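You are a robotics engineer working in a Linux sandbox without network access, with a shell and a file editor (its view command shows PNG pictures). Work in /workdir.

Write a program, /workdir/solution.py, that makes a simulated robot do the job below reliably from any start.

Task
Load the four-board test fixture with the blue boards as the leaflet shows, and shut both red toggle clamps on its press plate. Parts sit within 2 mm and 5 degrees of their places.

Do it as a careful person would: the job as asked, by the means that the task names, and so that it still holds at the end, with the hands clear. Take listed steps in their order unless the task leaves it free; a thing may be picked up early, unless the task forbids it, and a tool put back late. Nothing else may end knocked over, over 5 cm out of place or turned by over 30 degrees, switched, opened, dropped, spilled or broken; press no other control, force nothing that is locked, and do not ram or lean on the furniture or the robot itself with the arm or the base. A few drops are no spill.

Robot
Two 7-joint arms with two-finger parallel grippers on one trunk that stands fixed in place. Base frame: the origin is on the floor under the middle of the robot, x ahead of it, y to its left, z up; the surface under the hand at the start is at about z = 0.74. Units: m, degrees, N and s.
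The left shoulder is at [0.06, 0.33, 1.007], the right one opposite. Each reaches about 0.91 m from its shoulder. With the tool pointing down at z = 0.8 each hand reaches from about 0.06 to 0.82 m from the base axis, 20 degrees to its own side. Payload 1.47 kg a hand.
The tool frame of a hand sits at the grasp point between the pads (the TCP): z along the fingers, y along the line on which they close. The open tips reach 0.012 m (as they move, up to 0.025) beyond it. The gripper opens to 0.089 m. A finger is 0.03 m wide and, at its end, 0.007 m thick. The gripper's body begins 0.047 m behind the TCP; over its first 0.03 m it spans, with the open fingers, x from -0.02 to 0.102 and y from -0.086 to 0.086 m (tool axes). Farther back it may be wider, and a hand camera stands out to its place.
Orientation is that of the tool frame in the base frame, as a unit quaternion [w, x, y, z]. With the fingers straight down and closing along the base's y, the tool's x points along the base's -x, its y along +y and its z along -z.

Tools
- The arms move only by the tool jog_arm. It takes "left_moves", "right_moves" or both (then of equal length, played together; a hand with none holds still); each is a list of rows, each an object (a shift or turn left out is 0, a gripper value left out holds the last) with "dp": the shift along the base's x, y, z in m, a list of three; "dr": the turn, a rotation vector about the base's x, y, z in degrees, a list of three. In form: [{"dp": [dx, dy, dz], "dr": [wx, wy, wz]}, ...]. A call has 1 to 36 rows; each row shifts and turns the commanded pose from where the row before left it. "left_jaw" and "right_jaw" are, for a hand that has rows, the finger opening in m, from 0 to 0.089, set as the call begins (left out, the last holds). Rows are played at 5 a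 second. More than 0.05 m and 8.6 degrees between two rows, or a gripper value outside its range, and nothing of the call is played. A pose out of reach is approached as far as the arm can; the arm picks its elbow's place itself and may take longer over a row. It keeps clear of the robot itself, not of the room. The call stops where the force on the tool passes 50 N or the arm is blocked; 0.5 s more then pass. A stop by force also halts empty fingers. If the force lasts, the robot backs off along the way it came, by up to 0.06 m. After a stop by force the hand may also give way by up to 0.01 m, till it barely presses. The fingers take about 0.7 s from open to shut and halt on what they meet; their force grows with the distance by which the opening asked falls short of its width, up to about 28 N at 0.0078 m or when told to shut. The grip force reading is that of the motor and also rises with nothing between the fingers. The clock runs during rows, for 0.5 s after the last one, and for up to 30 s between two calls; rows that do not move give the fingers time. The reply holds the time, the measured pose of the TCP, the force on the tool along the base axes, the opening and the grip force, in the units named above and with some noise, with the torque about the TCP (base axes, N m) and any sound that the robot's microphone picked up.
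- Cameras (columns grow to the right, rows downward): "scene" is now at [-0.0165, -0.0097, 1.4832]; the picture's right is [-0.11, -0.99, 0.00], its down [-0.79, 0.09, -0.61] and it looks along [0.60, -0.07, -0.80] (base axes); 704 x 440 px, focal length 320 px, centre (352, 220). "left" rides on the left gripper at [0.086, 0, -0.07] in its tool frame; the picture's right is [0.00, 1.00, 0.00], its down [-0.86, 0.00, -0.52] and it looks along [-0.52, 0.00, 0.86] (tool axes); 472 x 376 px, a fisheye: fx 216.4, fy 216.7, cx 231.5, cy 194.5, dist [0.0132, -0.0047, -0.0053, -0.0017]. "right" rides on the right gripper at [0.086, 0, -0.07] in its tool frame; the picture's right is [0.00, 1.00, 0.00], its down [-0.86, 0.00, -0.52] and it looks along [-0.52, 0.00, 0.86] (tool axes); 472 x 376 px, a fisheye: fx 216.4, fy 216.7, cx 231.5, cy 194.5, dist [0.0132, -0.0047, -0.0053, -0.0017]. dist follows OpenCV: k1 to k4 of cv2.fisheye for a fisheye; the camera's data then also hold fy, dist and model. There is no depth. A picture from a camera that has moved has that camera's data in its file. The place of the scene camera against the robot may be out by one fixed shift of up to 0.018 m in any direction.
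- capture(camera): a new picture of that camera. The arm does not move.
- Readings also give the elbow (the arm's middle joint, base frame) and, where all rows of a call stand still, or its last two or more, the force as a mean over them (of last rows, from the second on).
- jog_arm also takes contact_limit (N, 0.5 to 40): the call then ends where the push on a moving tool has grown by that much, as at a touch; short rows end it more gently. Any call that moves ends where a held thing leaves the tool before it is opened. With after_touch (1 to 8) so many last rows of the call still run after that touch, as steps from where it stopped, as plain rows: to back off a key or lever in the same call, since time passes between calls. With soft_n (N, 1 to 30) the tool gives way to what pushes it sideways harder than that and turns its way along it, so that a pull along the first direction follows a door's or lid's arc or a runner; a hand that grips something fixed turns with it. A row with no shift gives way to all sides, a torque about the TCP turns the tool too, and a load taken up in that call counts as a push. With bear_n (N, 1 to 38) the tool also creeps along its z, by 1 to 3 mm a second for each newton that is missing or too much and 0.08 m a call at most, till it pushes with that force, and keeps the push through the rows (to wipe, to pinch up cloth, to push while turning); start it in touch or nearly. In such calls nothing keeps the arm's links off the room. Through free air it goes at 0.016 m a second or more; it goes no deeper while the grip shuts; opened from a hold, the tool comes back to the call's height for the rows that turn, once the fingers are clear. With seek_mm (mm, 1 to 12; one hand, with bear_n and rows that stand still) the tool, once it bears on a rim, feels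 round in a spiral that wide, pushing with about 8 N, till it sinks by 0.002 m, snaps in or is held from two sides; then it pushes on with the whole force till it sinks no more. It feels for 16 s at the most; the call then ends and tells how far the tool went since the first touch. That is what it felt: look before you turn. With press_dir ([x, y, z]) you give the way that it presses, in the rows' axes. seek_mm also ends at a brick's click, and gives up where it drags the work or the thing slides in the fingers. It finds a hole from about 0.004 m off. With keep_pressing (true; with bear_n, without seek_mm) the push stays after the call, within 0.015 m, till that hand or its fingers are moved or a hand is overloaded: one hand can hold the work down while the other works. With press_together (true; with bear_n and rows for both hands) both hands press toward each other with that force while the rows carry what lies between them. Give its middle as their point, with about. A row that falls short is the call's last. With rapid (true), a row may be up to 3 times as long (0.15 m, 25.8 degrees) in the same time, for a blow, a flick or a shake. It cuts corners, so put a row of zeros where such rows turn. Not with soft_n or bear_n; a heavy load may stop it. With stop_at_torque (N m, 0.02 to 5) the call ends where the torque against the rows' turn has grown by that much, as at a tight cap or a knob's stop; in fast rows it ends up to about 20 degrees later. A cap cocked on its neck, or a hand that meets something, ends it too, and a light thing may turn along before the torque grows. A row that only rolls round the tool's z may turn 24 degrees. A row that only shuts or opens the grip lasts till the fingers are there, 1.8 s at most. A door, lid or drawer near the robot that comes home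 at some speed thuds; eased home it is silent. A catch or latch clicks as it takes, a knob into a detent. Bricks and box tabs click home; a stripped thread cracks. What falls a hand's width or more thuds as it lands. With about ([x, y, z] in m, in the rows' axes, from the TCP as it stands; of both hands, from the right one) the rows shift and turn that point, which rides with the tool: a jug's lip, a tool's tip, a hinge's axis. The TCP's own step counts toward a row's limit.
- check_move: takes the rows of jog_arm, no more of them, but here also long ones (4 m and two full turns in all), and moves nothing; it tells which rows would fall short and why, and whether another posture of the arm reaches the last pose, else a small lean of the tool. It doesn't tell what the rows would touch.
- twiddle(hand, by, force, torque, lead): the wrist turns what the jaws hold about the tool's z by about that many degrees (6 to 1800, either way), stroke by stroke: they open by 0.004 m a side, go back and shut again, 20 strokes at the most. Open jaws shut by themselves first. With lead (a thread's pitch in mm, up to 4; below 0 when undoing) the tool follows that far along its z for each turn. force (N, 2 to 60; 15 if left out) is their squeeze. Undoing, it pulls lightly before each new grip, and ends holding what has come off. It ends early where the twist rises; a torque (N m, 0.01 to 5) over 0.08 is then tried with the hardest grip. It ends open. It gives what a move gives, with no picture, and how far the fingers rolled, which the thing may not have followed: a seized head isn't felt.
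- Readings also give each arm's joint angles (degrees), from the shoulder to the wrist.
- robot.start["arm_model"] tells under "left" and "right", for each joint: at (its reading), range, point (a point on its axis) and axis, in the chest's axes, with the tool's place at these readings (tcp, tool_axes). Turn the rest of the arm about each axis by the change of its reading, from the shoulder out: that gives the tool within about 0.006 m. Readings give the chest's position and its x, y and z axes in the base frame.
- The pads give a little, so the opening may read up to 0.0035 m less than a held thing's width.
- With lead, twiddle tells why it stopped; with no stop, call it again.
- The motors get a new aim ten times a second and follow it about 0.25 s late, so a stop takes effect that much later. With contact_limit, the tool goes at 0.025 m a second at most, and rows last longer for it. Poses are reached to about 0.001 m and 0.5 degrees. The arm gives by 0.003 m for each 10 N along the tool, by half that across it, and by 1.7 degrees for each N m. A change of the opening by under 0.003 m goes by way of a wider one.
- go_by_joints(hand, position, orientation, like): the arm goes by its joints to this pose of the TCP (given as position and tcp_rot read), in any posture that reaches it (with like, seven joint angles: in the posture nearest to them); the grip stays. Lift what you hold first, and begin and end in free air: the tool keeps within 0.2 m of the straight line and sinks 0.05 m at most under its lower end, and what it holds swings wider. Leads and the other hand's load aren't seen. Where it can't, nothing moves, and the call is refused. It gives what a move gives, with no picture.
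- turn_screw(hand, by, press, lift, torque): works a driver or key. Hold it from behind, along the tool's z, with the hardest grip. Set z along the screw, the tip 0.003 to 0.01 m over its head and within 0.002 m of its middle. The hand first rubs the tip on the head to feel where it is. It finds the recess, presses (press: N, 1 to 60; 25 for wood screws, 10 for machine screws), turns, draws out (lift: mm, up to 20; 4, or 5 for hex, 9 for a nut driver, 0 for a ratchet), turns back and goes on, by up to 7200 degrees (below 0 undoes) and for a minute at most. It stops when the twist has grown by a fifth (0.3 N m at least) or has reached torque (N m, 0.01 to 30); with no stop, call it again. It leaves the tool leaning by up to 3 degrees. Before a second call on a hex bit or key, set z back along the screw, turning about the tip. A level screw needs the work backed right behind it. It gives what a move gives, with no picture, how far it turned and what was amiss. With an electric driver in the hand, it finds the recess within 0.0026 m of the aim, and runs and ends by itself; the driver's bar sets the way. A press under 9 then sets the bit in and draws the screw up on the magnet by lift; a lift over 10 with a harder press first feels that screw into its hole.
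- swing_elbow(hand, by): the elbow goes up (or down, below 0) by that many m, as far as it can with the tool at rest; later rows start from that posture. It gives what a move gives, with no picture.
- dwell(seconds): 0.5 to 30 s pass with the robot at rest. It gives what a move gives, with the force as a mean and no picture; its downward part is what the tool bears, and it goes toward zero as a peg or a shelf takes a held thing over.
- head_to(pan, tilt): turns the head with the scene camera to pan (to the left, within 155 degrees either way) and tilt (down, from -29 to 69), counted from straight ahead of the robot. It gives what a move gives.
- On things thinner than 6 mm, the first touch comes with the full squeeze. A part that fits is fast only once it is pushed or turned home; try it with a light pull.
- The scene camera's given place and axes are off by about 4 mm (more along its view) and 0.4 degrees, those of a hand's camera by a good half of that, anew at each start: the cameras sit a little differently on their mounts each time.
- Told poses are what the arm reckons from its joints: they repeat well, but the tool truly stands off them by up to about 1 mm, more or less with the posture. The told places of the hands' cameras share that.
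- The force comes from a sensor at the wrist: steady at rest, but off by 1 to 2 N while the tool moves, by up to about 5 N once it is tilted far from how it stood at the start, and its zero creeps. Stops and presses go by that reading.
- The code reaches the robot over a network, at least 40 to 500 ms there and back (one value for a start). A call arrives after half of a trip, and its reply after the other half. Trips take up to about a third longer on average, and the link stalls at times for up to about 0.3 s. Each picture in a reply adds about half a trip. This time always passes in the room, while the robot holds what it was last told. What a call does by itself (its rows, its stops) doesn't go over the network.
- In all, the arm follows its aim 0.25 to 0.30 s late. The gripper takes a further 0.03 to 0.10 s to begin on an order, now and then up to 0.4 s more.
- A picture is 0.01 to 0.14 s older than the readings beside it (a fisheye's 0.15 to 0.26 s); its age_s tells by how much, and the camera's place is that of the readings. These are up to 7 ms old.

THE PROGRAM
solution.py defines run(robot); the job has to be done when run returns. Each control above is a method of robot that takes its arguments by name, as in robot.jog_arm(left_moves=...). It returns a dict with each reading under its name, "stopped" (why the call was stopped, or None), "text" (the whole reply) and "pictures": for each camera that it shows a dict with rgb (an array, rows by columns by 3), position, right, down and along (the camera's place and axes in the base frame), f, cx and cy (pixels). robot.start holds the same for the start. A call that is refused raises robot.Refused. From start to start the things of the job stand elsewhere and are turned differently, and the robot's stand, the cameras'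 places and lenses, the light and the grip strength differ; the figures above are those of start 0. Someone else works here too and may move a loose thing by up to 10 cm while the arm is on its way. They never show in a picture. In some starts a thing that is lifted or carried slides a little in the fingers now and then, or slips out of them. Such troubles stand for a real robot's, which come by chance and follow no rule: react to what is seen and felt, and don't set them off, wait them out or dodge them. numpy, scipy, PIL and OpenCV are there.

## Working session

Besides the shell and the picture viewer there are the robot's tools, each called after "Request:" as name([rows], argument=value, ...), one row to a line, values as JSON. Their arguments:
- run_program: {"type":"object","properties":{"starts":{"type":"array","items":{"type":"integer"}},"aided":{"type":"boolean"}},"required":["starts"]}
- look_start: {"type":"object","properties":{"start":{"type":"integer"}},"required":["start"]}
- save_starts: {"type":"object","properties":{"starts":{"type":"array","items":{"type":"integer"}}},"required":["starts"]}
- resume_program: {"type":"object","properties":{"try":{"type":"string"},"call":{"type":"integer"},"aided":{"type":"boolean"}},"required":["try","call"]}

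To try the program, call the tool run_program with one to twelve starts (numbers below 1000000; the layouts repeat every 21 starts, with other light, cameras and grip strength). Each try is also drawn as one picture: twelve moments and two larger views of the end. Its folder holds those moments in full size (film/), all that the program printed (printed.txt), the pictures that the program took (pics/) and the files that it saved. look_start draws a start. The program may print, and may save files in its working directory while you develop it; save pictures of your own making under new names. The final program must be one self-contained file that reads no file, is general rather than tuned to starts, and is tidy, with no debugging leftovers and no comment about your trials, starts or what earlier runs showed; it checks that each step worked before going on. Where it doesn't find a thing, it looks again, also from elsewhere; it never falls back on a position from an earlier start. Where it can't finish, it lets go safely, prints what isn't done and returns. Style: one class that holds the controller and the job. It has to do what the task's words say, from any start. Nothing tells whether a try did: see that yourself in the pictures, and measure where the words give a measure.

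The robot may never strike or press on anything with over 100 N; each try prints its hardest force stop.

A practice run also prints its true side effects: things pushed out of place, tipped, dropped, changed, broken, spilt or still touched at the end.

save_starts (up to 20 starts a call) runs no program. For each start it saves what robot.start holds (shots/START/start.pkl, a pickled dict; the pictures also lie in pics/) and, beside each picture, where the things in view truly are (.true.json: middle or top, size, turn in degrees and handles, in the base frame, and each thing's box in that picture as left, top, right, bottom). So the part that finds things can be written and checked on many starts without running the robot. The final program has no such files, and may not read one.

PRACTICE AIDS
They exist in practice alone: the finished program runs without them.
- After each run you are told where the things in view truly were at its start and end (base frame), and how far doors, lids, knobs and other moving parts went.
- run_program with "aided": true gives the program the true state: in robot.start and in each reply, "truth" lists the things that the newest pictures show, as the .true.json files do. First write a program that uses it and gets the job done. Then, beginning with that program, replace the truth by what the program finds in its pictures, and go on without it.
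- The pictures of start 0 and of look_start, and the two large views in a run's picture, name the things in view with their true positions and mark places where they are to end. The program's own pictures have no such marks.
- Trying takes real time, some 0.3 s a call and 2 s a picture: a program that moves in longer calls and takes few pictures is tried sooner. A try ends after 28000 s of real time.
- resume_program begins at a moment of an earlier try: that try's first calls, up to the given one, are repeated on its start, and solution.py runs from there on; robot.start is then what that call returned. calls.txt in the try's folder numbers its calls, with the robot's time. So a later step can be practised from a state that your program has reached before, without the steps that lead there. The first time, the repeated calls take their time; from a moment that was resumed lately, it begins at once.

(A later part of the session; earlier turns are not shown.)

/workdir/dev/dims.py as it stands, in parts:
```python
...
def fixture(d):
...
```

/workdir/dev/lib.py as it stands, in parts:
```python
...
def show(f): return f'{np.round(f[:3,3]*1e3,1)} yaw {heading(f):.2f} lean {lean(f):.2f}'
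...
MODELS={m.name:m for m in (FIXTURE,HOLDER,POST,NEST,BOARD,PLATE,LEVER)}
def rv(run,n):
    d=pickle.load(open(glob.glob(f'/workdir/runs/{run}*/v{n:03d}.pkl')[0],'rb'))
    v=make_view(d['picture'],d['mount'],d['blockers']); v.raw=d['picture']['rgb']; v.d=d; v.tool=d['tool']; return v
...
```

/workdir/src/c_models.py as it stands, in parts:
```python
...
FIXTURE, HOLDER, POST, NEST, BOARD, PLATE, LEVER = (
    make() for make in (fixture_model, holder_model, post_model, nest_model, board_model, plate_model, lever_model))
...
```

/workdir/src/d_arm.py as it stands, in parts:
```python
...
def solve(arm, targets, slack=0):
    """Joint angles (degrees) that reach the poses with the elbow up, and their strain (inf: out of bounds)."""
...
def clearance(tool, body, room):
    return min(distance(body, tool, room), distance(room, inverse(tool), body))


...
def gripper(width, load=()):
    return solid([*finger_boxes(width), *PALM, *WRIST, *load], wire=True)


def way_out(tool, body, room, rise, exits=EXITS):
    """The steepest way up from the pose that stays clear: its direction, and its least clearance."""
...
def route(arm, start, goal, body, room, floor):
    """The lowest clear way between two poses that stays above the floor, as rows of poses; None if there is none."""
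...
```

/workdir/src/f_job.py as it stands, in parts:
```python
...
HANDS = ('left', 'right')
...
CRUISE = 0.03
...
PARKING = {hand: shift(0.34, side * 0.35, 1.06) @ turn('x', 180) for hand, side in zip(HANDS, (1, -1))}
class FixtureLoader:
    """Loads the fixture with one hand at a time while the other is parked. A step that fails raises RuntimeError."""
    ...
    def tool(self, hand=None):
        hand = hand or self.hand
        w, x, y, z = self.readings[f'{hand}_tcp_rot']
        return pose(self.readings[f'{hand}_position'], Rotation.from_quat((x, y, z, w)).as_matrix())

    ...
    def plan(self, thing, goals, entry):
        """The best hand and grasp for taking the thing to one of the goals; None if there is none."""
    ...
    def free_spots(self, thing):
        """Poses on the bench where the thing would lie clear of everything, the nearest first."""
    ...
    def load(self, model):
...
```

```bash
cd /workdir && cat > dev/log.sh <<'E'
#!/bin/bash
# log.sh RUN [from] [to]
sed 's/ \(left\|right\) joints allow.*//; s/ left_mean force.*//; s/STOP stopped in row \([0-9]*\) ([a-z]* hand): /STOP r\1 /' /workdir/runs/$1*/printed.txt | grep -v '^      off' | grep -v '    plan' | awk -v a=${2:-0} -v b=${3:-9999} '/^  #[0-9]+/{n=substr($1,2)+0} n>=a&&n<=b' | sed 's/ j\[[-0-9 ]*\]//; s/  */ /g' | cut -c1-${W:-150}
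E
dev/log.sh 009_start2 18 110
```

```text
 #18 picture v7 right
 fit fixture v[5, 6, 7] q0.99 n1208 [687.9 -49.8 782. ] yaw -90.44 lean 0.00 moved [ 2.9 -2.4 0. ] [-0. -0. -0.4]
 mount [4.77 1.07 4.15] [ 0.05 -0.31 0.26]
 fit press plate v[5] q0.14 n40 [489.9 -56.4 739.6] yaw -144.44 lean 0.03 moved [-20.7 -3.1 -0.4] [ 0. -0. -0.4]
 fit press plate v[6] q0.21 n39 [ 624.4 -250.3 740. ] yaw -30.32 lean 0.02 moved [-24.7 10.1 -0. ] [-0. -0. 1.7]
 fit press plate v[6] q0.23 n36 [ 605.1 -248.2 740.2] yaw -33.95 lean 0.05 moved [19.5 4.8 0.2] [ 0. -0. -2.]
== search post holder (call 18)
== search press plate (call 18)
 #19 t56.3 jog r r26 {'right_jaw': 0.089} -> [ 339.5 -350.4 1059.4] w88.8 F[-0.1, -0.3, -0.1]
 #20 t58.2 go_ r r0 {'hand': 'right'} -> [ 340.4 -350.1 1059.6] w88.8 F[-0.3, -0.2, 0.2]
 #21 picture v8 scene
 #22 t61.3 jog r r9 {'right_jaw': 0.089} -> [ 507.9 -427.3 916.3] w88.8 F[-0.3, -0.1, -0.1]
 #23 picture v9 right
 fit board v[9] q0.59 n89 [436.9 156. 739.6] yaw 0.57 lean 0.63 moved [ 0.9 5. -0.4] [-0.2 -0.6 0.6]
 fit press plate v[9] q0.85 n264 [ 537.5 -403.1 739.8] yaw 57.92 lean 0.06 moved [-23.6 -0.9 -0.2] [-0.1 0. 1.9]
== search board (call 23)
== install guide post (call 23)
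== search post holder (call 23)
== pick guide post (call 23)
 #24 t67.8 jog r r12 {'right_jaw': 0.026} -> [ 803.7 -328.9 859.7] w25.6 F[-0.2, -0.2, 0.3]
 #25 picture v10 right
 fit post holder v[10] q0.95 n55 [ 807.5 -349.5 739.6] yaw 89.66 lean 0.04 moved [ 4.4 -1.2 -0.1] [ 0. -0. -0.5]
 #26 t71.3 jog r r12 {'contact_limit': 6} -> [ 805. -324.8 814.3] w25.6 F[0.0, -0.1, 0.0]
 #27 t72.9 jog r r2 {'right_jaw': 0} -> [ 805. -324.8 814.5] w10.0 F[-0.1, -0.3, 0.2]
 #28 t74.8 jog r r6 {} -> [ 805. -323.9 859.4] w10.0 F[-0.1, -0.2, -0.5]
== place guide post (call 28)
 #29 t78.0 jog r r12 {} -> [ 736.5 -156.4 865.4] w10.0 F[0.0, -0.2, -0.3]
 #30 picture v11 right
 fit guide post v[11] q0.86 n42 [ 739. -155.9 793.9] yaw 104.80 lean 0.15 moved [ 0.1 -0. -0.5] [-0. -0.1 -0. ]
 fit fixture v[11] q0.99 n359 [688.9 -49.1 782.5] yaw -90.37 lean 0.07 moved [-0.7 1. 0.5] [-0.1 0. 0.1]
 #31 t79.7 jog r r3 {'contact_limit': 8} -> [ 737.7 -156.3 857.3] w10.0 F[-0.2, -0.1, -0.4]
 #32 t82.3 jog r r9 {'contact_limit': 6} -> [ 737.1 -156.4 835.3] w10.0 F[-0.2, -0.2, -0.2]
 #33 picture v12 right
 fit guide post v[12] q0.60 n30 [ 739.6 -156. 763.7] yaw 104.80 lean 0.16 moved [-0. -0. -0.7] [ 0. -0.1 0. ]
== release (call 33)
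 #34 t84.0 jog r r2 {'right_jaw': 0.026} -> [ 737.2 -156.3 835.7] w25.6 F[-0.1, -0.4, -0.1]
 #35 t85.7 jog r r5 {} -> [ 737.7 -155.7 880.8] w25.6 F[-0.1, -0.1, -0.2]
 #36 picture v13 right
 fit fixture v[13] q0.99 n363 [688.7 -49.1 782.6] yaw -90.39 lean 0.07 moved [-0.7 0.8 0.6] [-0.1 0. 0.1]
 fit guide post v[13] q0.89 n55 [ 739.9 -155.5 764.8] yaw -90.39 lean 0.13 moved [ 0.1 -0.1 -0.2] [0.1 0.1 0. ]
== install guide post (call 36)
== search post holder (call 36)
== pick guide post (call 36)
 #37 t91.4 jog r r17 {'right_jaw': 0.026} -> [ 803.9 -370. 861.4] w25.6 F[0.1, -0.1, -0.1]
 #38 picture v14 right
 fit post holder v[14] q1.00 n25 [ 808.2 -349.3 739.5] yaw 89.38 lean 0.04 moved [ 0.3 -0.7 -0.1] [ 0. -0. -0.3]
 #39 t95.0 jog r r12 {'contact_limit': 6} -> [ 804.3 -370.1 815.9] w25.6 F[0.0, -0.1, 0.1]
 #40 t96.3 jog r r2 {'right_jaw': 0} -> [ 804.3 -370.1 816.1] w10.0 F[-0.2, -0.3, 0.3]
 #41 t98.3 jog r r6 {} -> [ 804.7 -370.5 860.7] w10.0 F[0.0, 0.0, -0.7]
== place guide post (call 41)
 #42 t105.4 jog r r31 {} -> [738.5 49.8 866.9] w10.0 F[-0.3, 0.0, -0.3]
 #43 picture v15 right
 fit guide post v[15] q0.67 n29 [740.1 55.3 793.9] yaw -150.64 lean 0.25 moved [-0.1 0.1 -0.4] [-0.1 -0. 0. ]
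 fit fixture v[15] q0.86 n31 [687.5 -49.1 782. ] yaw -90.32 lean 0.00 moved [-0.7 -0.4 0. ] [-0. 0. 0.1]
 #44 t107.1 jog r r3 {'contact_limit': 8} -> [739. 49.7 858.1] w10.0 F[-0.2, -0.2, -0.4]
 #45 t109.0 jog r r9 {'contact_limit': 6} -> [738.7 50.3 852.1] w10.0 F[-0.8, -0.2, -0.4] STOP r6 the force on the tool changed by as much as was aske
 #46 picture v16 right
 fit guide post v[16] q0.67 n28 [739.9 56. 778.5] yaw -150.59 lean 0.29 moved [-0. -0.1 -1. ] [-0. -0. -0.]
 #47 t110.5 jog r r2 {} -> [739.5 50.1 858.4] w10.0 F[-0.4, -0.1, -0.5]
 #48 picture v17 right
 fit guide post v[17] q0.65 n28 [741.5 55. 785.8] yaw -150.67 lean 0.36 moved [-0. 0.1 0. ] [-0.1 -0.1 0. ]
 fit fixture v[17] q0.88 n28 [687.5 -49.2 782. ] yaw -90.30 lean 0.00 moved [-0.7 -0.4 0. ] [-0. 0. 0.1]
 #49 t112.0 jog r r2 {'contact_limit': 8} -> [739.5 50.2 858.5] w10.0 F[-0.3, -0.1, -0.2]
 #50 t114.5 jog r r9 {'contact_limit': 6} -> [738.9 50.7 837.1] w10.0 F[-2.5, 1.1, 0.8]
 #51 picture v18 right
 fit guide post v[18] q0.19 n8 [740. 55.8 763.9] yaw -150.50 lean 0.39 moved [-0. -0. -0.6] [-0. -0. -0.]
== release (call 51)
 #52 t116.2 jog r r2 {'right_jaw': 0.026} -> [740.1 50.5 837. ] w25.6 F[-0.2, -0.1, -0.2]
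 #53 t118.0 jog r r5 {} -> [739. 50.5 882.4] w25.6 F[-0.1, 0.0, -0.4]
 #54 picture v19 right
 fit fixture v[19] q1.00 n72 [687.1 -49.4 782.4] yaw -90.36 lean 0.02 moved [-0.4 -0.9 0.4] [-0. 0. 0.1]
 fit guide post v[19] q0.63 n39 [739.4 56.4 764.6] yaw -90.36 lean 0.22 moved [-0.2 -0.3 -0.4] [-0.2 -0.1 -0. ]
== install probe nest (call 54)
== search probe nest (call 54)
== pick probe nest (call 54)
 #55 t123.3 jog r r19 {'right_jaw': 0.089} -> [ 339.2 -350.3 1059.1] w88.3 F[0.1, -0.1, -0.1]
 #56 t127.5 jog l r17 {'left_jaw': 0.022} -> [592. 295.1 820.7] w21.6 F[-0.1, 0.3, -0.3]
 #57 picture v20 left
 fit probe nest v[20] q0.92 n282 [589.5 298.2 739.6] yaw -5.52 lean 0.45 moved [0.9 2.1 1.1] [-0.3 -0.2 0.2]
 #58 t131.0 jog l r11 {'contact_limit': 6} -> [588.8 295.7 778.6] w21.6 F[0.1, 0.0, -0.1]
 #59 t132.3 jog l r2 {'left_jaw': 0} -> [589. 295.7 779. ] w12.0 F[-0.9, 0.5, 2.8]
 #60 t134.3 jog l r6 {} -> [589. 295.7 823.2] w12.0 F[0.2, -0.1, -3.5]
== place probe nest (call 60)
 #61 t140.7 jog l r28 {} -> [575.4 -48.3 880.9] w12.0 F[0.4, 0.2, -3.2]
 #62 picture v21 left
 fit probe nest v[21] q0.89 n240 [578.2 -47.9 836.3] yaw -90.08 lean 1.46 moved [-0.4 0. -6.6] [ 1.3 -0.3 0.3]
 fit fixture v[21] q0.96 n291 [687.3 -50. 781.8] yaw -89.81 lean 0.12 moved [-0.4 -0.1 -0.2] [ 0. -0.1 0. ]
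 #63 t147.4 jog l r27 {'contact_limit': 8} -> [685.8 -50.4 888.1] w12.0 F[0.1, 0.0, -3.8]
 #64 t152.7 jog l r22 {'contact_limit': 6} -> [686. -50.3 826.2] w12.0 F[0.5, -0.4, -1.4]
 #65 picture v22 left
 fit probe nest v[22] q0.86 n216 [687.6 -49.9 781.6] yaw -90.07 lean 0.43 moved [-0. 0.1 0.1] [ 0.1 -0.1 0. ]
== release (call 65)
 #66 t154.9 jog l r2 {'left_jaw': 0.022} -> [685.9 -50.2 826.2] w21.6 F[-0.1, 0.2, -0.1]
 #67 t156.7 jog l r5 {} -> [685.5 -50.1 870.9] w21.6 F[0.1, 0.0, -0.5]
 #68 picture v23 left
 fit fixture v[23] q0.95 n128 [687.8 -50.5 782.4] yaw -89.85 lean 0.05 moved [0. 0.5 0.4] [-0. -0.1 -0. ]
 fit probe nest v[23] q0.88 n250 [687.6 -49.9 781.7] yaw -90.04 lean 0.50 moved [ 0. -0.1 0.1] [-0.1 -0. 0. ]
== install board (call 68)
== search board (call 68)
== pick board (call 68)
 #69 t162.9 jog l r12 {'left_jaw': 0.028} -> [426.9 -68.5 819.3] w27.6 F[0.0, 0.2, -0.1]
 #70 picture v24 left
 fit board v[24] q0.06 n9 [421.7 -57. 739.3] yaw 177.64 lean 4.98 moved [ 4.9 -11.7 -0.3] [ 3.2 -1. -0.6]
 fit board v[24] q0.94 n169 [462.8 -29.5 738.3] yaw -8.69 lean 1.12 moved [-21.8 1.8 -1.7] [-1.1 0.3 1.3]
the board is no longer where it was
== recover (call 70)
== install board (call 70)
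== search board (call 70)
== pick board (call 70)
 #71 t167.8 jog l r4 {'left_jaw': 0.028} -> [463.2 -28.7 818.3] w27.6 F[0.3, -0.1, 0.0]
 #72 picture v25 left
 fit board v[25] q0.89 n161 [462.7 -29.8 739. ] yaw -8.65 lean 0.49 moved [-0.1 -0.3 0.7] [1.1 0.2 0. ]
 #73 t171.2 jog l r11 {'contact_limit': 6} -> [463. -30.4 774.5] w27.6 F[0.0, 0.0, 0.1]
 #74 t172.6 jog l r2 {'left_jaw': 0} -> [463.1 -30.5 774.7] w16.1 F[0.2, -0.1, 0.4]
 #75 t174.7 jog l r6 {} -> [463.5 -30.3 819.6] w16.1 F[0.2, -0.1, -0.3]
== place board (call 75)
 #76 t178.5 jog l r15 {} -> [656.2 1.5 847.2] w16.1 F[0.3, 0.0, -0.3]
 #77 picture v26 left
 fit board v[26] q0.84 n76 [656. 1.4 812.1] yaw -89.42 lean 1.89 moved [ 0.4 -0.1 -0.7] [-1.8 -0.5 0.2]
 fit probe nest v[26] q0.90 n239 [687.6 -49.8 781.3] yaw -90.12 lean 0.41 moved [-0.1 0. -0.4] [ 0. 0.1 -0.1]
 #78 t180.3 jog l r3 {'contact_limit': 8} -> [656.4 2.8 838.6] w16.1 F[0.5, -0.1, -0.1]
 #79 t182.1 jog l r5 {'contact_limit': 6} -> [655.8 2.6 828.5] w16.1 F[0.7, -0.2, 2.2]
 #80 picture v27 left
 fit board v[27] q0.88 n79 [657.1 2.7 793.6] yaw -90.20 lean 0.36 moved [-0.1 0.3 0.2] [-0.2 0.6 -0.1]
== release (call 80)
 #81 t183.8 jog l r2 {'left_jaw': 0.028} -> [655.7 2.8 826.3] w28.1 F[0.3, -0.2, -0.3]
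 #82 t185.6 jog l r5 {} -> [655.5 2.4 872.2] w28.1 F[-0.1, -0.3, -0.2]
 #83 picture v28 left
 fit probe nest v[28] q0.95 n259 [687.9 -49.8 781.2] yaw -90.14 lean 0.42 moved [-0.1 0.4 -0.5] [ 0. 0.1 -0.1]
 fit board v[28] q0.87 n158 [657.6 2.1 793.1] yaw -90.07 lean 0.36 moved [ 0.6 0.4 -0.6] [ 0.1 -0. 0.1]
== install board (call 83)
== search board (call 83)
== pick board (call 83)
 #84 t191.8 jog l r12 {'left_jaw': 0.036} -> [433.2 151.7 820.6] w36.0 F[0.3, 0.0, 0.1]
 #85 picture v29 left
 fit board v[29] q0.90 n155 [432.1 157.1 738.7] yaw 12.08 lean 0.94 moved [-1.7 4.7 -0.8] [1. 0. 6.9]
== pick board (call 85)
 #86 t194.3 jog l r4 {'left_jaw': 0.036} -> [432. 155.1 822.9] w36.0 F[0.3, -0.2, -0.1]
 #87 picture v30 left
 fit board v[30] q0.89 n152 [432. 156.9 739. ] yaw 12.44 lean 0.95 moved [-0.2 -0.2 -1.7] [0.2 0.9 0.3]
 #88 t197.9 jog l r12 {'contact_limit': 6} -> [432.7 154.9 777.5] w36.0 F[0.4, 0.0, -0.1]
 #89 t199.3 jog l r2 {'left_jaw': 0} -> [432.6 155. 777.5] w24.0 F[0.5, 0.1, -0.1]
 #90 t201.2 jog l r6 {} -> [432.5 155.3 822.6] w24.0 F[0.4, 0.1, -0.3]
== place board (call 90)
 #91 t207.0 jog l r25 {} -> [ 654.9 -102.7 849.2] w24.0 F[0.1, -0.3, -0.3]
 #92 picture v31 left
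 fit board v[31] q0.72 n88 [ 655.7 -102.9 812. ] yaw -89.40 lean 0.91 moved [ 0.1 -0.7 -0.2] [0.9 0. 0.2]
 fit probe nest v[31] q0.62 n142 [687.5 -50. 781.8] yaw -90.16 lean 0.42 moved [ 0.1 -0. 0.1] [ 0. 0.1 -0.1]
 #93 t208.8 jog l r3 {'contact_limit': 8} -> [ 656.3 -101.1 841. ] w24.0 F[0.2, -0.2, 0.0]
 #94 t210.6 jog l r5 {'contact_limit': 6} -> [ 656.6 -101.3 831.7] w24.0 F[-0.2, -0.1, 2.8]
 #95 picture v32 left
 fit board v[32] q0.75 n93 [ 657. -101.5 793.9] yaw -90.33 lean 0.55 moved [-0.2 0.3 -0.5] [ 0.2 -0.1 -0.2]
== release (call 95)
 #96 t212.3 jog l r2 {'left_jaw': 0.036} -> [ 656. -101.2 830.2] w36.0 F[0.5, -0.1, -0.2]
 #97 t214.1 jog l r5 {} -> [ 656.6 -100.6 874.9] w36.0 F[0.2, -0.2, 0.1]
 #98 picture v33 left
 fit probe nest v[33] q0.75 n181 [687.3 -49.8 781.8] yaw -90.19 lean 0.42 moved [-0.1 -0.3 0.1] [ 0. 0.1 -0.2]
 fit board v[33] q0.76 n130 [ 655.7 -101.5 793.4] yaw -89.80 lean 1.78 moved [ 0.1 -1.3 -0.5] [1.6 0.7 0.5]
== install board (call 98)
== search board (call 98)
== pick board (call 98)
 #99 t222.1 jog l r27 {'left_jaw': 0.089} -> [ 338.4 349.2 1059.6] w88.8 F[0.6, -0.1, -0.1]
 #100 t227.0 go_ l r0 {'hand': 'left'} -> [ 340.2 350.1 1059.8] w88.8 F[0.6, -0.1, -0.2]
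 #101 t231.6 jog r r19 {'right_jaw': 0.028} -> [491. 56.7 824.1] w28.3 F[0.0, 0.1, 0.0]
 #102 picture v34 right
 fit board v[34] q0.91 n164 [497.8 53.8 744.6] yaw 58.32 lean 12.94 moved [-1.8 -2.7 1.1] [-3.8 -0.1 0.2]
 #103 t235.2 jog r r12 {'contact_limit': 6} -> [492.2 58.3 780.4] w28.3 F[0.2, 0.0, 0.0]
 #104 t236.6 jog r r2 {'right_jaw': 0} -> [492.2 58.3 780.6] w16.1 F[0.3, 0.0, 0.5]
 #105 t238.5 jog r r6 {} -> [488.3 60.3 825. ] w16.1 F[0.2, -0.1, -0.3]
== place board (call 105)
 #106 t241.5 jog r r29 {} -> [558. 11.6 868.1] w0.0 F[1.0, -0.3, 0.4] STOP r12 the held thing left the tool; the commanded pose is now the measured on
the board slipped out of the fingers
== recover (call 106)
== install board (call 106)
== search board (call 106)
 #107 t243.8 jog r r7 {'right_jaw': 0.089} -> [523.8 -18.8 908.6] w88.8 F[0.0, -0.3, -0.1]
 #108 picture v35 right
 #109 t248.0 jog r r14 {'right_jaw': 0.089} -> [ 339.6 -350.1 1059.6] w88.8 F[0.3, 0.2, 0.1]
 #110 t249.4 go_ r r0 {'hand': 'right'} -> [ 339.7 -350.1 1060. ] w88.8 F[0.2, 0.0, 0.0]
```

```bash
cd /workdir && W=130 dev/log.sh 009_start2 110 150; echo ------3; W=130 dev/log.sh 009_start3 44 62 | grep -v picture; W=130 dev/log.sh 009_start3 108 140 | grep -v picture
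```

```text
 #110 t249.4 go_ r r0 {'hand': 'right'} -> [ 339.7 -350.1 1060. ] w88.8 F[0.2, 0.0, 0.0]
 #111 picture v36 scene
 #112 t253.2 jog l r13 {'left_jaw': 0.089} -> [446.5 45. 909.3] w88.8 F[0.5, -0.1, -0.2]
 #113 picture v37 left
 fit board v[37] q0.75 n145 [505.3 37.8 742.9] yaw 56.48 lean 5.07 moved [11.2 6.1 2.9] [-1.4 -4.9 -3.6]
== pick board (call 113)
 #114 t259.6 jog l r15 {'left_jaw': 0.028} -> [502.7 35.2 826.1] w28.3 F[0.6, -0.3, 0.1]
 #115 picture v38 left
 fit board v[38] q0.85 n153 [505.4 37.3 745.1] yaw 55.94 lean 8.02 moved [-0.1 -0.3 2.2] [-5.1 0. -0.5]
 #116 t263.3 jog l r12 {'contact_limit': 6} -> [500.3 36.8 783.6] w28.3 F[0.4, -0.2, 0.0]
 #117 t264.9 jog l r2 {'left_jaw': 0} -> [500.2 36.9 783.7] w16.1 F[0.7, -0.2, 0.2]
 #118 t266.8 jog l r6 {} -> [496.4 39.2 828.2] w16.1 F[0.6, 0.0, -0.3]
== place board (call 118)
 #119 t274.8 jog l r36 {} -> [496.7 39.3 870.7] w16.1 F[0.6, -0.5, -0.5]
 #120 t278.0 jog l r12 {} -> [718.1 1.8 851.2] w16.1 F[0.7, -0.6, -0.4]
 #121 picture v39 left
 fit board v[39] q0.76 n78 [717.9 0. 811.2] yaw -90.23 lean 2.54 moved [ 1.7 -0.5 -1.4] [-0.3 -2.3 -0.3]
 fit probe nest v[39] q0.77 n90 [687.6 -50.1 782.1] yaw -90.07 lean 0.49 moved [0.2 0. 0.4] [ 0. 0. -0.]
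 #122 t279.8 jog l r3 {'contact_limit': 8} -> [718.7 1.5 844.1] w16.1 F[0.5, -0.3, -0.4]
 #123 t281.5 jog l r5 {'contact_limit': 6} -> [719.1 1.5 833.9] w16.1 F[0.2, -0.8, 2.7]
 #124 picture v40 left
 fit board v[40] q0.75 n76 [718.7 1.2 793.7] yaw -89.84 lean 1.77 moved [ 0.1 -0.3 -0.2] [-0.8 -1.3 0.3]
== release (call 124)
 #125 t283.3 jog l r2 {'left_jaw': 0.028} -> [718.9 1.7 831.8] w28.1 F[0.5, -0.4, -0.2]
 #126 t285.1 jog l r5 {} -> [718.7 2.2 876.7] w28.1 F[0.4, -0.5, -0.4]
 #127 picture v41 left
 fit probe nest v[41] q0.81 n116 [687.4 -50. 781.8] yaw -90.06 lean 0.48 moved [ 0.1 -0.2 0.1] [ 0. 0. -0.]
 fit board v[41] q0.80 n150 [718.6 2. 793.2] yaw -89.83 lean 0.86 moved [-0.8 -0.1 -0.5] [0.2 1.1 0. ]
== install board (call 127)
== search board (call 127)
== pick board (call 127)
 #128 t291.2 jog l r21 {'left_jaw': 0.089} -> [ 339.6 349. 1059.7] w88.8 F[0.7, -0.3, -0.2]
 #129 t292.6 go_ l r0 {'hand': 'left'} -> [ 339.9 350.3 1059.9] w88.8 F[0.6, -0.4, -0.1]
 #130 t299.2 jog r r29 {'right_jaw': 0.036} -> [ 750.3 -296.7 818.7] w36.0 F[0.1, 0.1, 0.1]
 #131 picture v42 right
 fit board v[42] q0.96 n161 [ 733.5 -293.2 739.5] yaw 20.99 lean 0.35 moved [2.4 2.7 1.2] [ 0.1 -0.6 0.5]
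 #132 t303.0 jog r r13 {'contact_limit': 6} -> [ 734.1 -293.8 776.9] w36.0 F[0.2, -0.1, 0.2]
 #133 t304.4 jog r r2 {'right_jaw': 0} -> [ 734.1 -294.1 776.3] w24.0 F[-0.1, 0.1, 0.3]
 #134 t306.3 jog r r6 {} -> [ 748.7 -294.2 821.8] w24.0 F[0.1, 0.1, -0.1]
== place board (call 134)
the right hand has no clear way
== recover (call 134)
== lay (call 134)
 #135 t310.1 jog r r11 {} -> [ 684.8 -411.3 796.5] w24.0 F[0.3, -0.1, 0.1]
 #136 picture v43 right
 fit board v[43] q0.76 n93 [ 685.3 -410.1 759.9] yaw -0.68 lean 0.07 moved [ 0.5 -0.1 -0.5] [-0.1 -0. -0.3]
 #137 t313.0 jog r r8 {'contact_limit': 5} -> [ 684.6 -411. 776.2] w24.0 F[0.0, 0.0, 0.2] STOP r8 the force on the tool changed by
== release (call 137)
 #138 t314.4 jog r r2 {'right_jaw': 0.036} -> [ 684.6 -411. 776.2] w36.0 F[0.0, 0.0, 0.1]
 #139 t316.1 jog r r5 {} -> [ 684.6 -410.9 820.7] w36.0 F[0.0, 0.1, 0.2]
== install board (call 139)
== search board (call 139)
== pick board (call 139)
 #140 t321.2 jog r r19 {'right_jaw': 0.028} -> [ 685.8 -409.5 821.2] w28.1 F[0.5, 0.1, -0.1]
 #141 picture v44 right
 fit board v[44] q0.85 n163 [ 684.3 -410.7 739.7] yaw -0.83 lean 0.20 moved [-0.8 -0.9 0.1] [-0. -0. -0.1]
 #142 t324.8 jog r r12 {'contact_limit': 6} -> [ 685.5 -410.3 776.4] w28.1 F[0.2, 0.2, 0.1]
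 #143 t326.4 jog r r2 {'right_jaw': 0} -> [ 685.6 -410.3 776.8] w16.1 F[0.4, 0.0, 0.2]
 #144 t328.3 jog r r6 {} -> [ 685.1 -410.4 822.1] w16.1 F[0.1, 0.1, -0.2]
== place board (call 144)
 #145 t335.1 jog r r30 {} -> [ 718.8 -103.3 849.9] w16.1 F[0.2, 0.1, -0.1]
 #146 picture v45 right
 fit board v[45] q0.85 n79 [ 719. -102.3 809.9] yaw -90.87 lean 2.38 moved [ 0.3 0.3 -3.4] [-2. -1.1 -0.5]
 fit probe nest v[45] q0.78 n78 [688.3 -48.9 781.8] yaw -90.78 lean 0.50 moved [-0.3 0.2 0.1] [-0. -0. -0.1]
 #147 t336.9 jog r r3 {'contact_limit': 8} -> [ 717. -103. 844.2] w16.1 F[0.4, 0.1, -0.4]
 #148 t338.7 jog r r5 {'contact_limit': 6} -> [ 718. -102.8 834. ] w16.1 F[0.4, 0.3, 2.6]
 #149 picture v46 right
 fit board v[46] q0.86 n81 [ 718.7 -100.9 793.4] yaw -90.91 lean 0.71 moved [-0.3 -0.7 -0.6] [-0.2 0.7 0. ]
== release (call 149)
 #150 t340.5 jog r r2 {'right_jaw': 0.028} -> [ 717.7 -102.7 833. ] w28.1 F[0.3, 0.2, 0.0]
------3
 fit fixture v[15] q0.92 n273 [637.8 -50.2 782.5] yaw -90.14 lean 0.05 moved [-0.3 -0.1 0.5] [-0. -0. -0.]
 fit guide post v[15] q0.87 n54 [689.8 55.7 764.9] yaw -90.14 lean 0.20 moved [ 0. -0.3 -0. ] [ 0.2 0. -0. ]
== install probe nest (call 44)
== search probe nest (call 44)
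== pick probe nest (call 44)
 #45 t106.5 jog r r21 {'right_jaw': 0.089} -> [ 338.6 -350.3 1059.8] w88.7 F[0.3, 0.2, 0.2]
 #46 t110.2 jog l r14 {'left_jaw': 0.022} -> [559.5 298.5 820.3] w21.5 F[-0.1, 0.1, -0.1]
 fit probe nest v[16] q0.88 n311 [558.3 300.5 739.1] yaw 17.44 lean 0.09 moved [-1.6 0.7 0. ] [-0.4 0. 0.1]
 #48 t114.1 jog l r12 {'contact_limit': 6} -> [558.3 299.4 776.3] w21.5 F[0.1, 0.2, -0.1]
 #49 t115.5 jog l r2 {'left_jaw': 0} -> [558.3 299.4 776.4] w12.0 F[0.6, 0.1, -0.1]
 #50 t117.5 jog l r6 {} -> [558.6 299.4 821.1] w0.0 F[-0.1, 0.1, -0.1]
the probe nest slipped out of the fingers
== recover (call 50)
== install probe nest (call 50)
== search probe nest (call 50)
 #51 t119.5 jog l r5 {'left_jaw': 0.089} -> [556.9 302.4 916.1] w88.7 F[0.0, 0.2, 0.0]
 fit probe nest v[17] q0.96 n374 [557.3 299.7 738.7] yaw 17.33 lean 0.15 moved [ 0.9 -1.6 -1.3] [-0.1 0.1 1.3]
== pick probe nest (call 52)
 #53 t124.4 jog l r5 {'left_jaw': 0.022} -> [557. 299. 819.2] w21.5 F[-0.4, 0.2, 0.0]
 fit probe nest v[18] q0.86 n306 [557.2 299.4 739.3] yaw 17.36 lean 0.11 moved [-0.2 -0.2 0.6] [ 0. -0. 0.]
 #55 t128.0 jog l r11 {'contact_limit': 6} -> [557.2 298.8 775.4] w21.5 F[0.0, 0.1, -0.1]
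 #56 t129.4 jog l r2 {'left_jaw': 0} -> [557.1 298.9 775.6] w12.0 F[-0.5, 0.3, 1.1]
 #57 t131.6 jog l r6 {} -> [557.1 298.6 820.9] w12.0 F[0.0, 0.2, -3.3]
== place probe nest (call 57)
 #58 t138.3 jog l r29 {} -> [527.3 -50.8 880. ] w12.0 F[-0.1, 0.1, -3.4]
 fit probe nest v[19] q0.82 n246 [528.2 -50.8 843.3] yaw -90.25 lean 0.14 moved [-0.1 0.3 -1.2] [-0.1 -0.1 -0.1]
 fit fixture v[19] q0.00 n0 [637.9 -51. 782. ] yaw -90.22 lean 0.00 moved [0. 0. 0.] [0. 0. 0.]
 #60 t144.8 jog l r25 {'contact_limit': 8} -> [637.1 -50.5 880.6] w12.0 F[-0.1, 0.2, -3.5]
 #61 t150.0 jog l r22 {'contact_limit': 6} -> [636.5 -50.6 818.1] w12.0 F[0.0, 0.2, -2.8]
 fit probe nest v[20] q0.87 n239 [637.6 -50.9 781.3] yaw -90.21 lean 0.24 moved [ 0.3 0.2 -0.1] [-0. -0.1 0. ]
== release (call 62)
 fit board v[34] q0.76 n147 [ 399.3 -263.6 738.9] yaw -28.59 lean 0.59 moved [-0.7 -1.4 -1.2] [-1.1 0.3 0.6]
 #109 t247.7 jog r r12 {'contact_limit': 6} -> [ 399.9 -264.1 777.9] w27.5 F[0.3, 0.5, -0.1]
 #110 t249.2 jog r r2 {'right_jaw': 0} -> [ 399.9 -264.2 778.1] w16.0 F[0.5, 0.2, 0.2]
 #111 t251.2 jog r r6 {} -> [ 401. -263.7 822.7] w16.0 F[0.2, 0.5, -0.5]
== place board (call 111)
 #112 t255.0 jog r r22 {} -> [ 548.3 -103. 865.9] w0.0 F[0.6, 0.6, -0.2] STOP r15 the held thing left the tool; the commanded pose
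the board slipped out of the fingers
== recover (call 112)
== install board (call 112)
== search board (call 112)
 #113 t257.0 jog r r5 {'right_jaw': 0.089} -> [548.2 -99.9 915.7] w88.7 F[0.1, 0.3, -0.3]
 fit board v[35] q0.76 n147 [ 494. -171.6 749.2] yaw -63.27 lean 1.42 moved [-23.4 4.3 9.2] [-1.2 0.8 -3.3]
== pick board (call 114)
 #115 t260.9 jog r r7 {'right_jaw': 0.028} -> [ 494. -172.1 828.9] w28.5 F[0.1, 0.3, -0.2]
 fit board v[36] q0.79 n145 [ 494.2 -172. 748.6] yaw -63.24 lean 0.39 moved [ 0.4 -0. -0.7] [ 1.4 -1.1 0. ]
 #117 t264.8 jog r r12 {'contact_limit': 6} -> [ 493. -171.7 782.8] w28.5 F[0.1, 0.1, -0.1]
 #118 t266.2 jog r r2 {'right_jaw': 0} -> [ 493.1 -171.7 783.1] w16.0 F[0.3, 0.2, 0.3]
 #119 t268.3 jog r r6 {} -> [ 491.8 -171.7 828.1] w16.0 F[0.3, 0.4, -0.4]
== place board (call 119)
 #120 t272.2 jog r r15 {} -> [ 668.4 -102.7 847.2] w16.0 F[0.0, 0.4, -0.3]
 fit board v[37] q0.86 n77 [ 668.3 -103.2 812.6] yaw -91.04 lean 1.69 moved [-0.1 -0.1 -0. ] [-1.3 1. -0.8]
 fit probe nest v[37] q0.81 n84 [637.9 -51.2 781.2] yaw -90.20 lean 0.18 moved [ 0.7 0.1 -0. ] [-0. 0. -0.1]
 #122 t274.2 jog r r3 {'contact_limit': 8} -> [ 668.3 -102. 838.1] w16.0 F[-0.1, 0.4, -0.3]
 #123 t276.0 jog r r5 {'contact_limit': 6} -> [ 668.5 -102. 827.5] w16.0 F[-0.7, -0.1, 3.1]
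 fit board v[38] q0.98 n81 [ 668.9 -102.7 792.9] yaw -89.87 lean 1.45 moved [-0.3 -0.2 -0.1] [-1.2 0.1 0.5]
== release (call 124)
 #125 t278.0 jog r r2 {'right_jaw': 0.028} -> [ 668.2 -102.3 825.7] w28.0 F[0.2, 0.3, -0.3]
 #126 t279.9 jog r r5 {} -> [ 668.1 -102.3 870.8] w28.0 F[-0.1, 0.1, -0.2]
 fit probe nest v[39] q0.75 n80 [637.6 -50.4 781.3] yaw -90.10 lean 0.18 moved [-0.1 -0.1 0.2] [-0. 0. 0.]
 fit board v[39] q0.85 n149 [ 668.6 -102.9 793.2] yaw -90.37 lean 0.37 moved [ 0.2 -0.2 0.3] [ 1.5 0.2 -0.5]
== install press plate (call 127)
== search press plate (call 127)
== pick press plate (call 127)
 #128 t285.9 jog r r22 {'right_jaw': 0.034} -> [ 579.1 -431.1 850.5] w34.0 F[0.1, 0.4, -0.4]
 fit press plate v[40] q0.80 n180 [ 579.6 -431.2 739.4] yaw -75.60 lean 0.07 moved [0.2 0.6 0.2] [ 0.1 -0. 0.2]
 #130 t289.7 jog r r12 {'contact_limit': 6} -> [ 580. -430.7 806.9] w34.0 F[-0.1, 0.2, -0.1]
 #131 t291.1 jog r r2 {'right_jaw': 0} -> [ 579.9 -430.8 807.1] w13.5 F[0.2, 0.2, 0.2]
 #132 t293.2 jog r r6 {} -> [ 579.8 -432. 851. ] w13.5 F[0.1, 0.1, -3.9]
== place press plate (call 132)
 #133 t298.4 jog r r21 {} -> [528.3 -51. 883.7] w13.5 F[0.1, 0.2, -4.0]
 fit press plate v[41] q0.62 n111 [527.9 -51.1 816.3] yaw -90.19 lean 0.29 moved [-0.4 -0.5 -0.4] [-0.1 -0. 0.2]
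 fit fixture v[41] q0.37 n23 [637.6 -49.9 782. ] yaw -90.10 lean 0.00 moved [-0.6 -0.4 0. ] [0. 0. 0.]
 #135 t305.0 jog r r26 {'contact_limit': 8} -> [638.7 -51. 884.3] w14.0 F[0.1, 0.1, -3.8]
 #136 t308.3 jog r r12 {'contact_limit': 6} -> [639.5 -50.5 858.4] w14.0 F[0.1, 0.0, -2.1] STOP r12 the force on the tool changed 
 fit press plate v[42] q0.56 n97 [639.5 -50.7 786.7] yaw -90.14 lean 0.21 moved [ 0.4 0.4 -4.3] [0. 0. 0.1]
== release (call 137)
 #138 t310.3 jog r r2 {'right_jaw': 0.034} -> [639.6 -50.6 858.4] w33.5 F[0.0, 0.1, -0.3]
 #139 t312.2 jog r r5 {} -> [639.7 -50.9 903.3] w33.5 F[0.1, 0.2, -0.3]
 fit fixture v[43] q1.00 n16 [637.8 -50.3 782. ] yaw -90.13 lean 0.01 moved [-0.2 -0.1 -0. ] [-0. 0. -0.]
 fit press plate v[43] q0.74 n167 [639.4 -51.2 786.7] yaw -90.23 lean 0.32 moved [ 0.4 -0.1 -0.1] [-0. -0.4 -0.1]
== shut -1 (call 140)
```

```bash
cd /workdir && echo ------4; W=130 dev/log.sh 009_start4 120 156 | grep -v picture; echo -----1;  W=130 dev/log.sh 009_start1 98 113 | grep -v picture | head -40; echo ----5;  W=130 dev/log.sh 009_start5 44 56 | grep -v picture
```

```text
------4
 fit probe nest v[37] q0.85 n137 [637.6 -50. 781.8] yaw -89.83 lean 0.05 moved [ 0.2 -1.2 -0.5] [-0. -0. -0.]
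 fit board v[37] q0.79 n134 [ 669. -101.7 792.7] yaw -89.85 lean 0.16 moved [ 0.4 -0.4 -0.4] [-0.3 -0.1 -0.2]
== install press plate (call 120)
== search press plate (call 120)
== pick press plate (call 120)
 #121 t252.5 jog r r34 {'right_jaw': 0.034} -> [ 597.3 -452.5 850.8] w33.8 F[0.2, 0.1, -0.3]
 fit press plate v[38] q0.89 n195 [ 596.7 -452.7 739.9] yaw 170.22 lean 0.10 moved [1.3 0.2 0.4] [-0. -0. 0.2]
 #123 t255.8 jog r r12 {'contact_limit': 6} -> [ 596.6 -452.7 806.6] w33.8 F[0.3, 0.1, -0.2]
 #124 t257.2 jog r r2 {'right_jaw': 0} -> [ 596.6 -452.8 806.8] w14.1 F[0.4, 0.2, -0.3]
 #125 t259.0 jog r r6 {} -> [ 596. -452.2 851.7] w14.1 F[0.0, -0.1, -3.8]
== place press plate (call 125)
 #126 t262.6 jog r r27 {} -> [ 441.4 -251.3 881.7] w0.0 F[-0.2, 1.9, -0.3] STOP r15 the held thing left the tool; the commanded po
the press plate slipped out of the fingers
== recover (call 126)
== install press plate (call 126)
== search press plate (call 126)
 #127 t264.0 jog r r3 {'right_jaw': 0.089} -> [ 440.5 -256.3 916.7] w88.9 F[0.3, 0.4, -0.3]
 fit press plate v[39] q0.90 n252 [ 466.5 -386.5 739.5] yaw -172.88 lean 0.14 moved [23.8 0.2 -0.5] [-0.1 -0.1 -0.9]
== pick press plate (call 128)
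 #129 t267.9 jog r r7 {'right_jaw': 0.034} -> [ 467.8 -388.9 851.6] w33.8 F[0.2, 0.2, 0.0]
 fit press plate v[40] q0.88 n217 [ 466.2 -387. 739.5] yaw -172.90 lean 0.13 moved [ 0.3 0.5 -0. ] [-0. 0.1 -0. ]
 #131 t271.1 jog r r12 {'contact_limit': 6} -> [ 467.5 -388.5 807.6] w33.8 F[0.3, 0.1, 0.0]
 #132 t272.6 jog r r2 {'right_jaw': 0} -> [ 467.6 -388.4 807.7] w14.1 F[0.5, 0.1, -0.1]
 #133 t274.4 jog r r6 {} -> [ 467.2 -388.2 853.3] w14.1 F[0.3, 0.0, -4.2]
== place press plate (call 133)
 #134 t280.5 jog r r27 {} -> [527.9 -48.6 883.9] w14.1 F[0.0, -0.1, -3.8]
 fit press plate v[41] q0.27 n49 [530.5 -45.4 815.1] yaw -89.78 lean 2.51 moved [-4.5 2.3 -1.3] [2.5 0.2 0.3]
 fit fixture v[41] q0.43 n26 [637.9 -49.6 782. ] yaw -89.89 lean 0.01 moved [ 0.3 -0.1 -0. ] [-0. 0. 0.]
 #136 t286.2 jog r r26 {'contact_limit': 8} -> [621.6 -46.4 884.3] w14.1 F[-2.6, 0.4, -3.5] STOP r24 the force on the tool changed
the press plate met something on its way in
== recover (call 136)
== lay (call 136)
 #137 t290.3 jog r r16 {} -> [339.1 -50. 827.2] w14.1 F[0.2, 0.1, -3.8]
 fit press plate v[42] q0.23 n42 [342.5 -46.7 758.3] yaw -90.02 lean 3.09 moved [-5.2 2.6 -1.4] [ 2.7 -0. 1. ]
 #139 t292.5 jog r r8 {'contact_limit': 5} -> [339.1 -49.7 814.7] w14.1 F[0.6, -0.3, -2.0] STOP r7 the force on the tool changed b
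== release (call 139)
 #140 t293.7 jog r r2 {'right_jaw': 0.034} -> [339. -49.5 814.9] w33.4 F[0.1, 0.1, 0.1]
 #141 t295.4 jog r r5 {} -> [338.8 -50.1 859.7] w33.4 F[0.4, 0.2, -0.4]
== install press plate (call 141)
== search press plate (call 141)
== pick press plate (call 141)
 #142 t296.8 jog r r3 {'right_jaw': 0.034} -> [339. -50.2 859.6] w33.4 F[0.1, 0.3, 0.0]
 fit press plate v[43] q0.91 n224 [339.3 -49.2 739.5] yaw -91.14 lean 0.07 moved [-1.8 -0.4 -7.7] [-0.2 0.1 -0.3]
 #144 t300.3 jog r r13 {'contact_limit': 6} -> [339. -48. 807.6] w33.4 F[0.2, 0.2, 0.0]
 #145 t301.8 jog r r2 {'right_jaw': 0} -> [338.8 -48.1 807.7] w14.1 F[0.1, 0.5, -0.4]
 #146 t303.6 jog r r6 {} -> [339.3 -48.1 852.2] w14.1 F[0.5, -0.1, -4.1]
== place press plate (call 146)
 #147 t306.3 jog r r10 {} -> [529.2 -48.7 884.2] w14.1 F[0.2, -0.1, -3.7]
 fit press plate v[44] q0.74 n135 [529.7 -50.7 816.4] yaw -89.89 lean 0.40 moved [ 0.8 0.2 -0.3] [ 0.1 -0.2 0.1]
 fit fixture v[44] q0.41 n23 [638.3 -49.7 782. ] yaw -89.86 lean 0.00 moved [ 0.4 0.2 -0. ] [-0. 0. 0.1]
 #149 t312.3 jog r r26 {'contact_limit': 8} -> [638.9 -47.6 884.7] w14.1 F[-0.1, 0.0, -3.8]
 #150 t315.4 jog r r12 {'contact_limit': 6} -> [639. -47.9 855. ] w14.1 F[0.5, 0.1, -2.1]
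 fit press plate v[45] q0.66 n115 [639.1 -49. 787. ] yaw -89.83 lean 0.17 moved [-0.7 -0. -0.2] [-0. 0.2 -0.1]
== release (call 151)
 #152 t316.9 jog r r2 {'right_jaw': 0.034} -> [638.9 -47.8 853.7] w34.6 F[0.5, 0.0, 0.0]
 #153 t318.5 jog r r5 {} -> [638.3 -47.7 899.1] w34.6 F[0.0, 0.3, -0.1]
 fit fixture v[46] q1.00 n16 [638.2 -49.8 782. ] yaw -89.94 lean 0.02 moved [ 0.6 0.2 -0. ] [ 0. 0. -0.]
 fit press plate v[46] q0.82 n192 [639.1 -49.4 787. ] yaw -89.93 lean 0.17 moved [0.4 0. 0.1] [ 0.1 -0. -0.1]
== shut -1 (call 154)
 #155 t322.9 jog r r15 {'right_jaw': 0.089} -> [ 340.8 -350.1 1060.3] w88.9 F[0.3, 0.2, -0.2]
 #156 t327.6 jog l r20 {'left_jaw': 0.032} -> [636.6 189.8 903.7] w31.5 F[0.7, -0.1, 0.4]
-----1
 #98 t230.4 jog l r4 {} -> [357.4 -8.2 819.5] w36.0 F[0.0, -0.2, 0.0]
the fingers missed the board
== recover (call 98)
== install board (call 98)
== search board (call 98)
== pick board (call 98)
 #99 t232.8 jog l r3 {'left_jaw': 0.036} -> [358.2 -6.9 819.3] w36.0 F[0.2, -0.3, -0.2]
 fit board v[31] q0.07 n11 [347.5 -13.2 740.9] yaw -174.49 lean 5.84 moved [11.7 4.8 0.8] [ 0.3 -5.9 -1.9]
 fit board v[31] q0.78 n78 [338.7 -65.9 739. ] yaw 12.32 lean 0.73 moved [-23.2 -2.9 -1. ] [-0.3 -0.7 2.3]
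the board is no longer where it was
== recover (call 100)
== install board (call 100)
== search board (call 100)
== pick board (call 100)
 #101 t239.1 jog l r17 {'left_jaw': 0.028} -> [337.9 -66. 818.2] w28.0 F[0.1, -0.2, 0.0]
 fit board v[32] q0.87 n157 [338. -65. 738.7] yaw 11.46 lean 0.39 moved [-0.4 1. -0.3] [ 0.6 0.9 -0.9]
 #103 t242.8 jog l r11 {'contact_limit': 6} -> [338.2 -66.3 774.9] w28.0 F[0.1, 0.0, 0.0]
 #104 t244.5 jog l r2 {'left_jaw': 0} -> [338.3 -66.3 775.4] w16.0 F[0.0, 0.0, 0.5]
 #105 t246.6 jog l r6 {} -> [338.4 -65.7 819.8] w16.0 F[0.2, -0.1, -0.2]
== place board (call 105)
 #106 t250.9 jog l r17 {} -> [607.2 -51.5 849. ] w16.0 F[-0.1, -0.2, -0.3]
 fit board v[33] q0.89 n82 [607.2 -52. 813.6] yaw -90.30 lean 1.50 moved [ 0.3 0.1 -0.3] [-1.2 0.2 -0.4]
 fit probe nest v[33] q0.87 n107 [639. 0.6 781.5] yaw -90.03 lean 0.11 moved [-0.1 0.4 -0.1] [-0. -0. 0.]
 #108 t253.0 jog l r3 {'contact_limit': 8} -> [608. -50.5 838.8] w16.0 F[-0.1, -0.2, 0.0]
 #109 t254.9 jog l r5 {'contact_limit': 6} -> [607.5 -50.6 828.5] w16.0 F[-0.2, 0.2, 0.7]
 fit board v[34] q0.90 n82 [608.4 -51. 792.9] yaw -90.30 lean 0.85 moved [-0.1 -0. -0.2] [-0.9 -0.1 -0. ]
== release (call 110)
 #111 t256.9 jog l r2 {'left_jaw': 0.028} -> [607.4 -50.8 827.4] w28.0 F[0.1, -0.2, 0.0]
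 #112 t258.8 jog l r5 {} -> [607. -50.7 872.2] w28.0 F[0.0, -0.1, -0.1]
 fit probe nest v[35] q0.88 n112 [639. 0.4 781.3] yaw -90.05 lean 0.11 moved [ 0. 0.4 -0.2] [-0. 0. -0.]
 fit board v[35] q0.95 n171 [608.3 -51.8 792.9] yaw -90.07 lean 0.36 moved [ 0.8 -0.1 0. ] [1.2 0.2 0.2]
== install board (call 113)
== search board (call 113)
== shift_nearer board (call 113)
== pick board (call 113)
the left hand has no clear way
== recover (call 113)
== install board (call 113)
== search board (call 113)
== shift_nearer board (call 113)
----5
 #44 t99.8 jog r r3 {'contact_limit': 8} -> [736.8 49.3 859.2] w9.9 F[0.1, -0.3, -0.1]
 #45 t102.2 jog r r9 {'contact_limit': 6} -> [737.1 49.7 836.7] w9.9 F[0.2, 1.9, 0.3]
 fit guide post v[16] q0.29 n11 [738.5 55.4 764.5] yaw -149.99 lean 0.29 moved [0. 0. 0.5] [-0. 0. -0.]
== release (call 46)
 #47 t103.8 jog r r2 {'right_jaw': 0.026} -> [737.1 49.5 836.8] w25.5 F[-0.1, -0.4, 0.3]
 #48 t105.4 jog r r5 {} -> [737.4 49.3 882.1] w25.5 F[0.1, -0.3, 0.2]
 fit fixture v[17] q0.98 n57 [686.3 -50.6 782.4] yaw -90.00 lean 0.03 moved [0.5 0.3 0.4] [-0. 0. -0.]
 fit guide post v[17] q0.67 n31 [738.5 55.6 764.7] yaw -90.00 lean 0.23 moved [-0.2 0.2 -0.3] [-0.1 -0.2 0. ]
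== install probe nest (call 49)
== search probe nest (call 49)
== pick probe nest (call 49)
 #50 t110.5 jog r r19 {'right_jaw': 0.089} -> [ 338.9 -350.7 1060.5] w88.4 F[0.3, -0.1, 0.0]
 #51 t111.9 go_ r r0 {'hand': 'right'} -> [ 339.9 -350.2 1059.5] w88.4 F[0.2, 0.0, 0.1]
 #52 t115.6 jog l r15 {'left_jaw': 0.022} -> [638. 334.5 821.8] w21.6 F[-0.2, 0.0, 0.0]
 fit probe nest v[18] q0.07 n25 [631.1 323.1 740. ] yaw -46.85 lean 1.53 moved [ 1.1 -12.2 -0.7] [ 1.3 0.7 -1.7]
 fit probe nest v[18] q0.93 n243 [671.3 418.5 740.2] yaw 129.01 lean 0.10 moved [ 3. -11.6 0.2] [-0.1 -0.1 1. ]
the probe nest is no longer where it was
== recover (call 53)
== install probe nest (call 53)
== search probe nest (call 53)
== pick probe nest (call 53)
 #54 t120.3 jog l r9 {'left_jaw': 0.022} -> [673. 420.7 822. ] w21.6 F[-0.1, 0.0, -0.3]
 fit probe nest v[19] q0.91 n324 [671. 419.1 740.1] yaw 129.02 lean 0.14 moved [ 0.7 -0.2 -0.2] [-0.1 0. 0. ]
 #56 t123.8 jog l r12 {'contact_limit': 6} -> [673.1 420.9 777.1] w21.6 F[-0.1, 0.1, -0.1]
```

```bash
cd /workdir && cat dev/t_plan.py; cat >> dev/lib.py <<'E'
def loader(run,n,start=0,hand=None):
    """A FixtureLoader in the state of saved view n."""
    v=rv(run,n); st=pickle.load(open(f'/workdir/shots/{start}/start.pkl','rb'))
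    L=FixtureLoader(SimpleNamespace(start=st)); L.fixture=v.d['fixture']; L.hand=hand or v.d['camera']
    L.things=[SimpleNamespace(model=MODELS[m],frame=f,seat=s) for m,f,s in v.d['things']]
    L.tools={h:PARKING[h] for h in HANDS}
    if v.tool is not None: L.tools[v.d['camera']]=v.tool
    L.tool=lambda hand=None: L.tools[hand or L.hand]
    return L,v
E
cat > dev/t1.py <<'E'
exec(open('/workdir/dev/lib.py').read())
L,v=loader('009_start1',35,1)
b=[t for t in L.things if t.model is BOARD and t.seat is None][0]
print(show(b.frame))
spots=L.free_spots(b)[:60:3]
p=L.plan(b,spots,[(0,0,0.02)])
print(p.hand,p.cost,p.grasp.tilt,p.grasp.width,show(p.take),show(p.above))
room=L.room('left'); body=gripper(p.grasp.opening)
print('clear',clearance(p.take,body,room),clearance(p.above,body,room),way_out(p.above,body,room,0.12))
print(route(L.arms['left'],L.tool(),p.above,body,room,L.fixture[2,3]+CRUISE) is None)
print(solve(L.arms['left'],[L.tool(),p.above]))
E
python dev/t1.py
```

```text
exec(open('dev/lib.py').read())
def setup(s):
    st=pickle.load(open(f'shots/{s}/start.pkl','rb')); T=truth(s)
    L=FixtureLoader(SimpleNamespace(start=st))
    pv=np.mean([np.array(t['pivot'])+(0,-.135 if 'first' in t['name'] else .135,0) for t in T if 'toggle' in t['name']],0); L.fixture=shift(pv[0],pv[1],.782)@turn('z',-90)
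    h=L.fixture[:2,3]+(.12,-.3); L.things.append(SimpleNamespace(model=HOLDER,frame=shift(*h,.74)@turn('z',90),seat=None))
    for d in (.025,-.025): L.things.append(SimpleNamespace(model=POST,frame=shift(h[0],h[1]+d,.744),seat=None))
    for t in T:
        m={'timer board':BOARD,'probe nest':NEST,'press plate':PLATE}.get(t['name'])
        if m: L.things.append(SimpleNamespace(model=m,frame=shift(*t['centre'][:2],.74 if m is not BOARD else t['centre'][2]-.009)@turn('z',t['yaw']),seat=None))
    return L
if __name__=='__main__':
  for s in map(int,sys.argv[1:]):
    L=setup(s); out=f'{s} {L.fixture[:2,3].round(2)}: '; t0=time.time()
    for m in (POST,NEST,BOARD,PLATE):
        free=list(range(len(m.seats)))
        for th in L.known(m):
            fr=free[:1] if m is POST else free
            p=L.plan(th,[L.fixture@m.seats[k] for k in fr],m.entry)
            if p is None: out+=f' {m.name}:NONE'; k=free[0]
            else: k=fr[p.goal]; L.hand=p.hand; out+=f' {m.name.split()[-1][:2]}{k}{p.hand[0]}[{p.cost:.1f} t{p.grasp.tilt}]'
            free.remove(k); th.frame=L.fixture@m.seats[k]
    print(out,round(time.time()-t0,1),flush=True)
[649.5 233.2 738.4] yaw -17.78 lean 1.91
left 1.0911631429144437 -28 0.0238 [650.  233.7 777. ] yaw 72.46 lean 153.84 [650.  233.7 822. ] yaw 72.46 lean 153.84
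clear 0.006099983584135771 0.020924972370266914 (array([0., 0., 1.]), 0.008510276675224304)
True
(array([[ 35.1161,  43.6708,   0.    ,  69.8158,  -0.9275,  65.3271, -54.0363],
       [  0.7247,  40.0462,   0.    ,  85.5389,  27.3739,  65.7231,  59.1158]]), array([0., 0.]))
```

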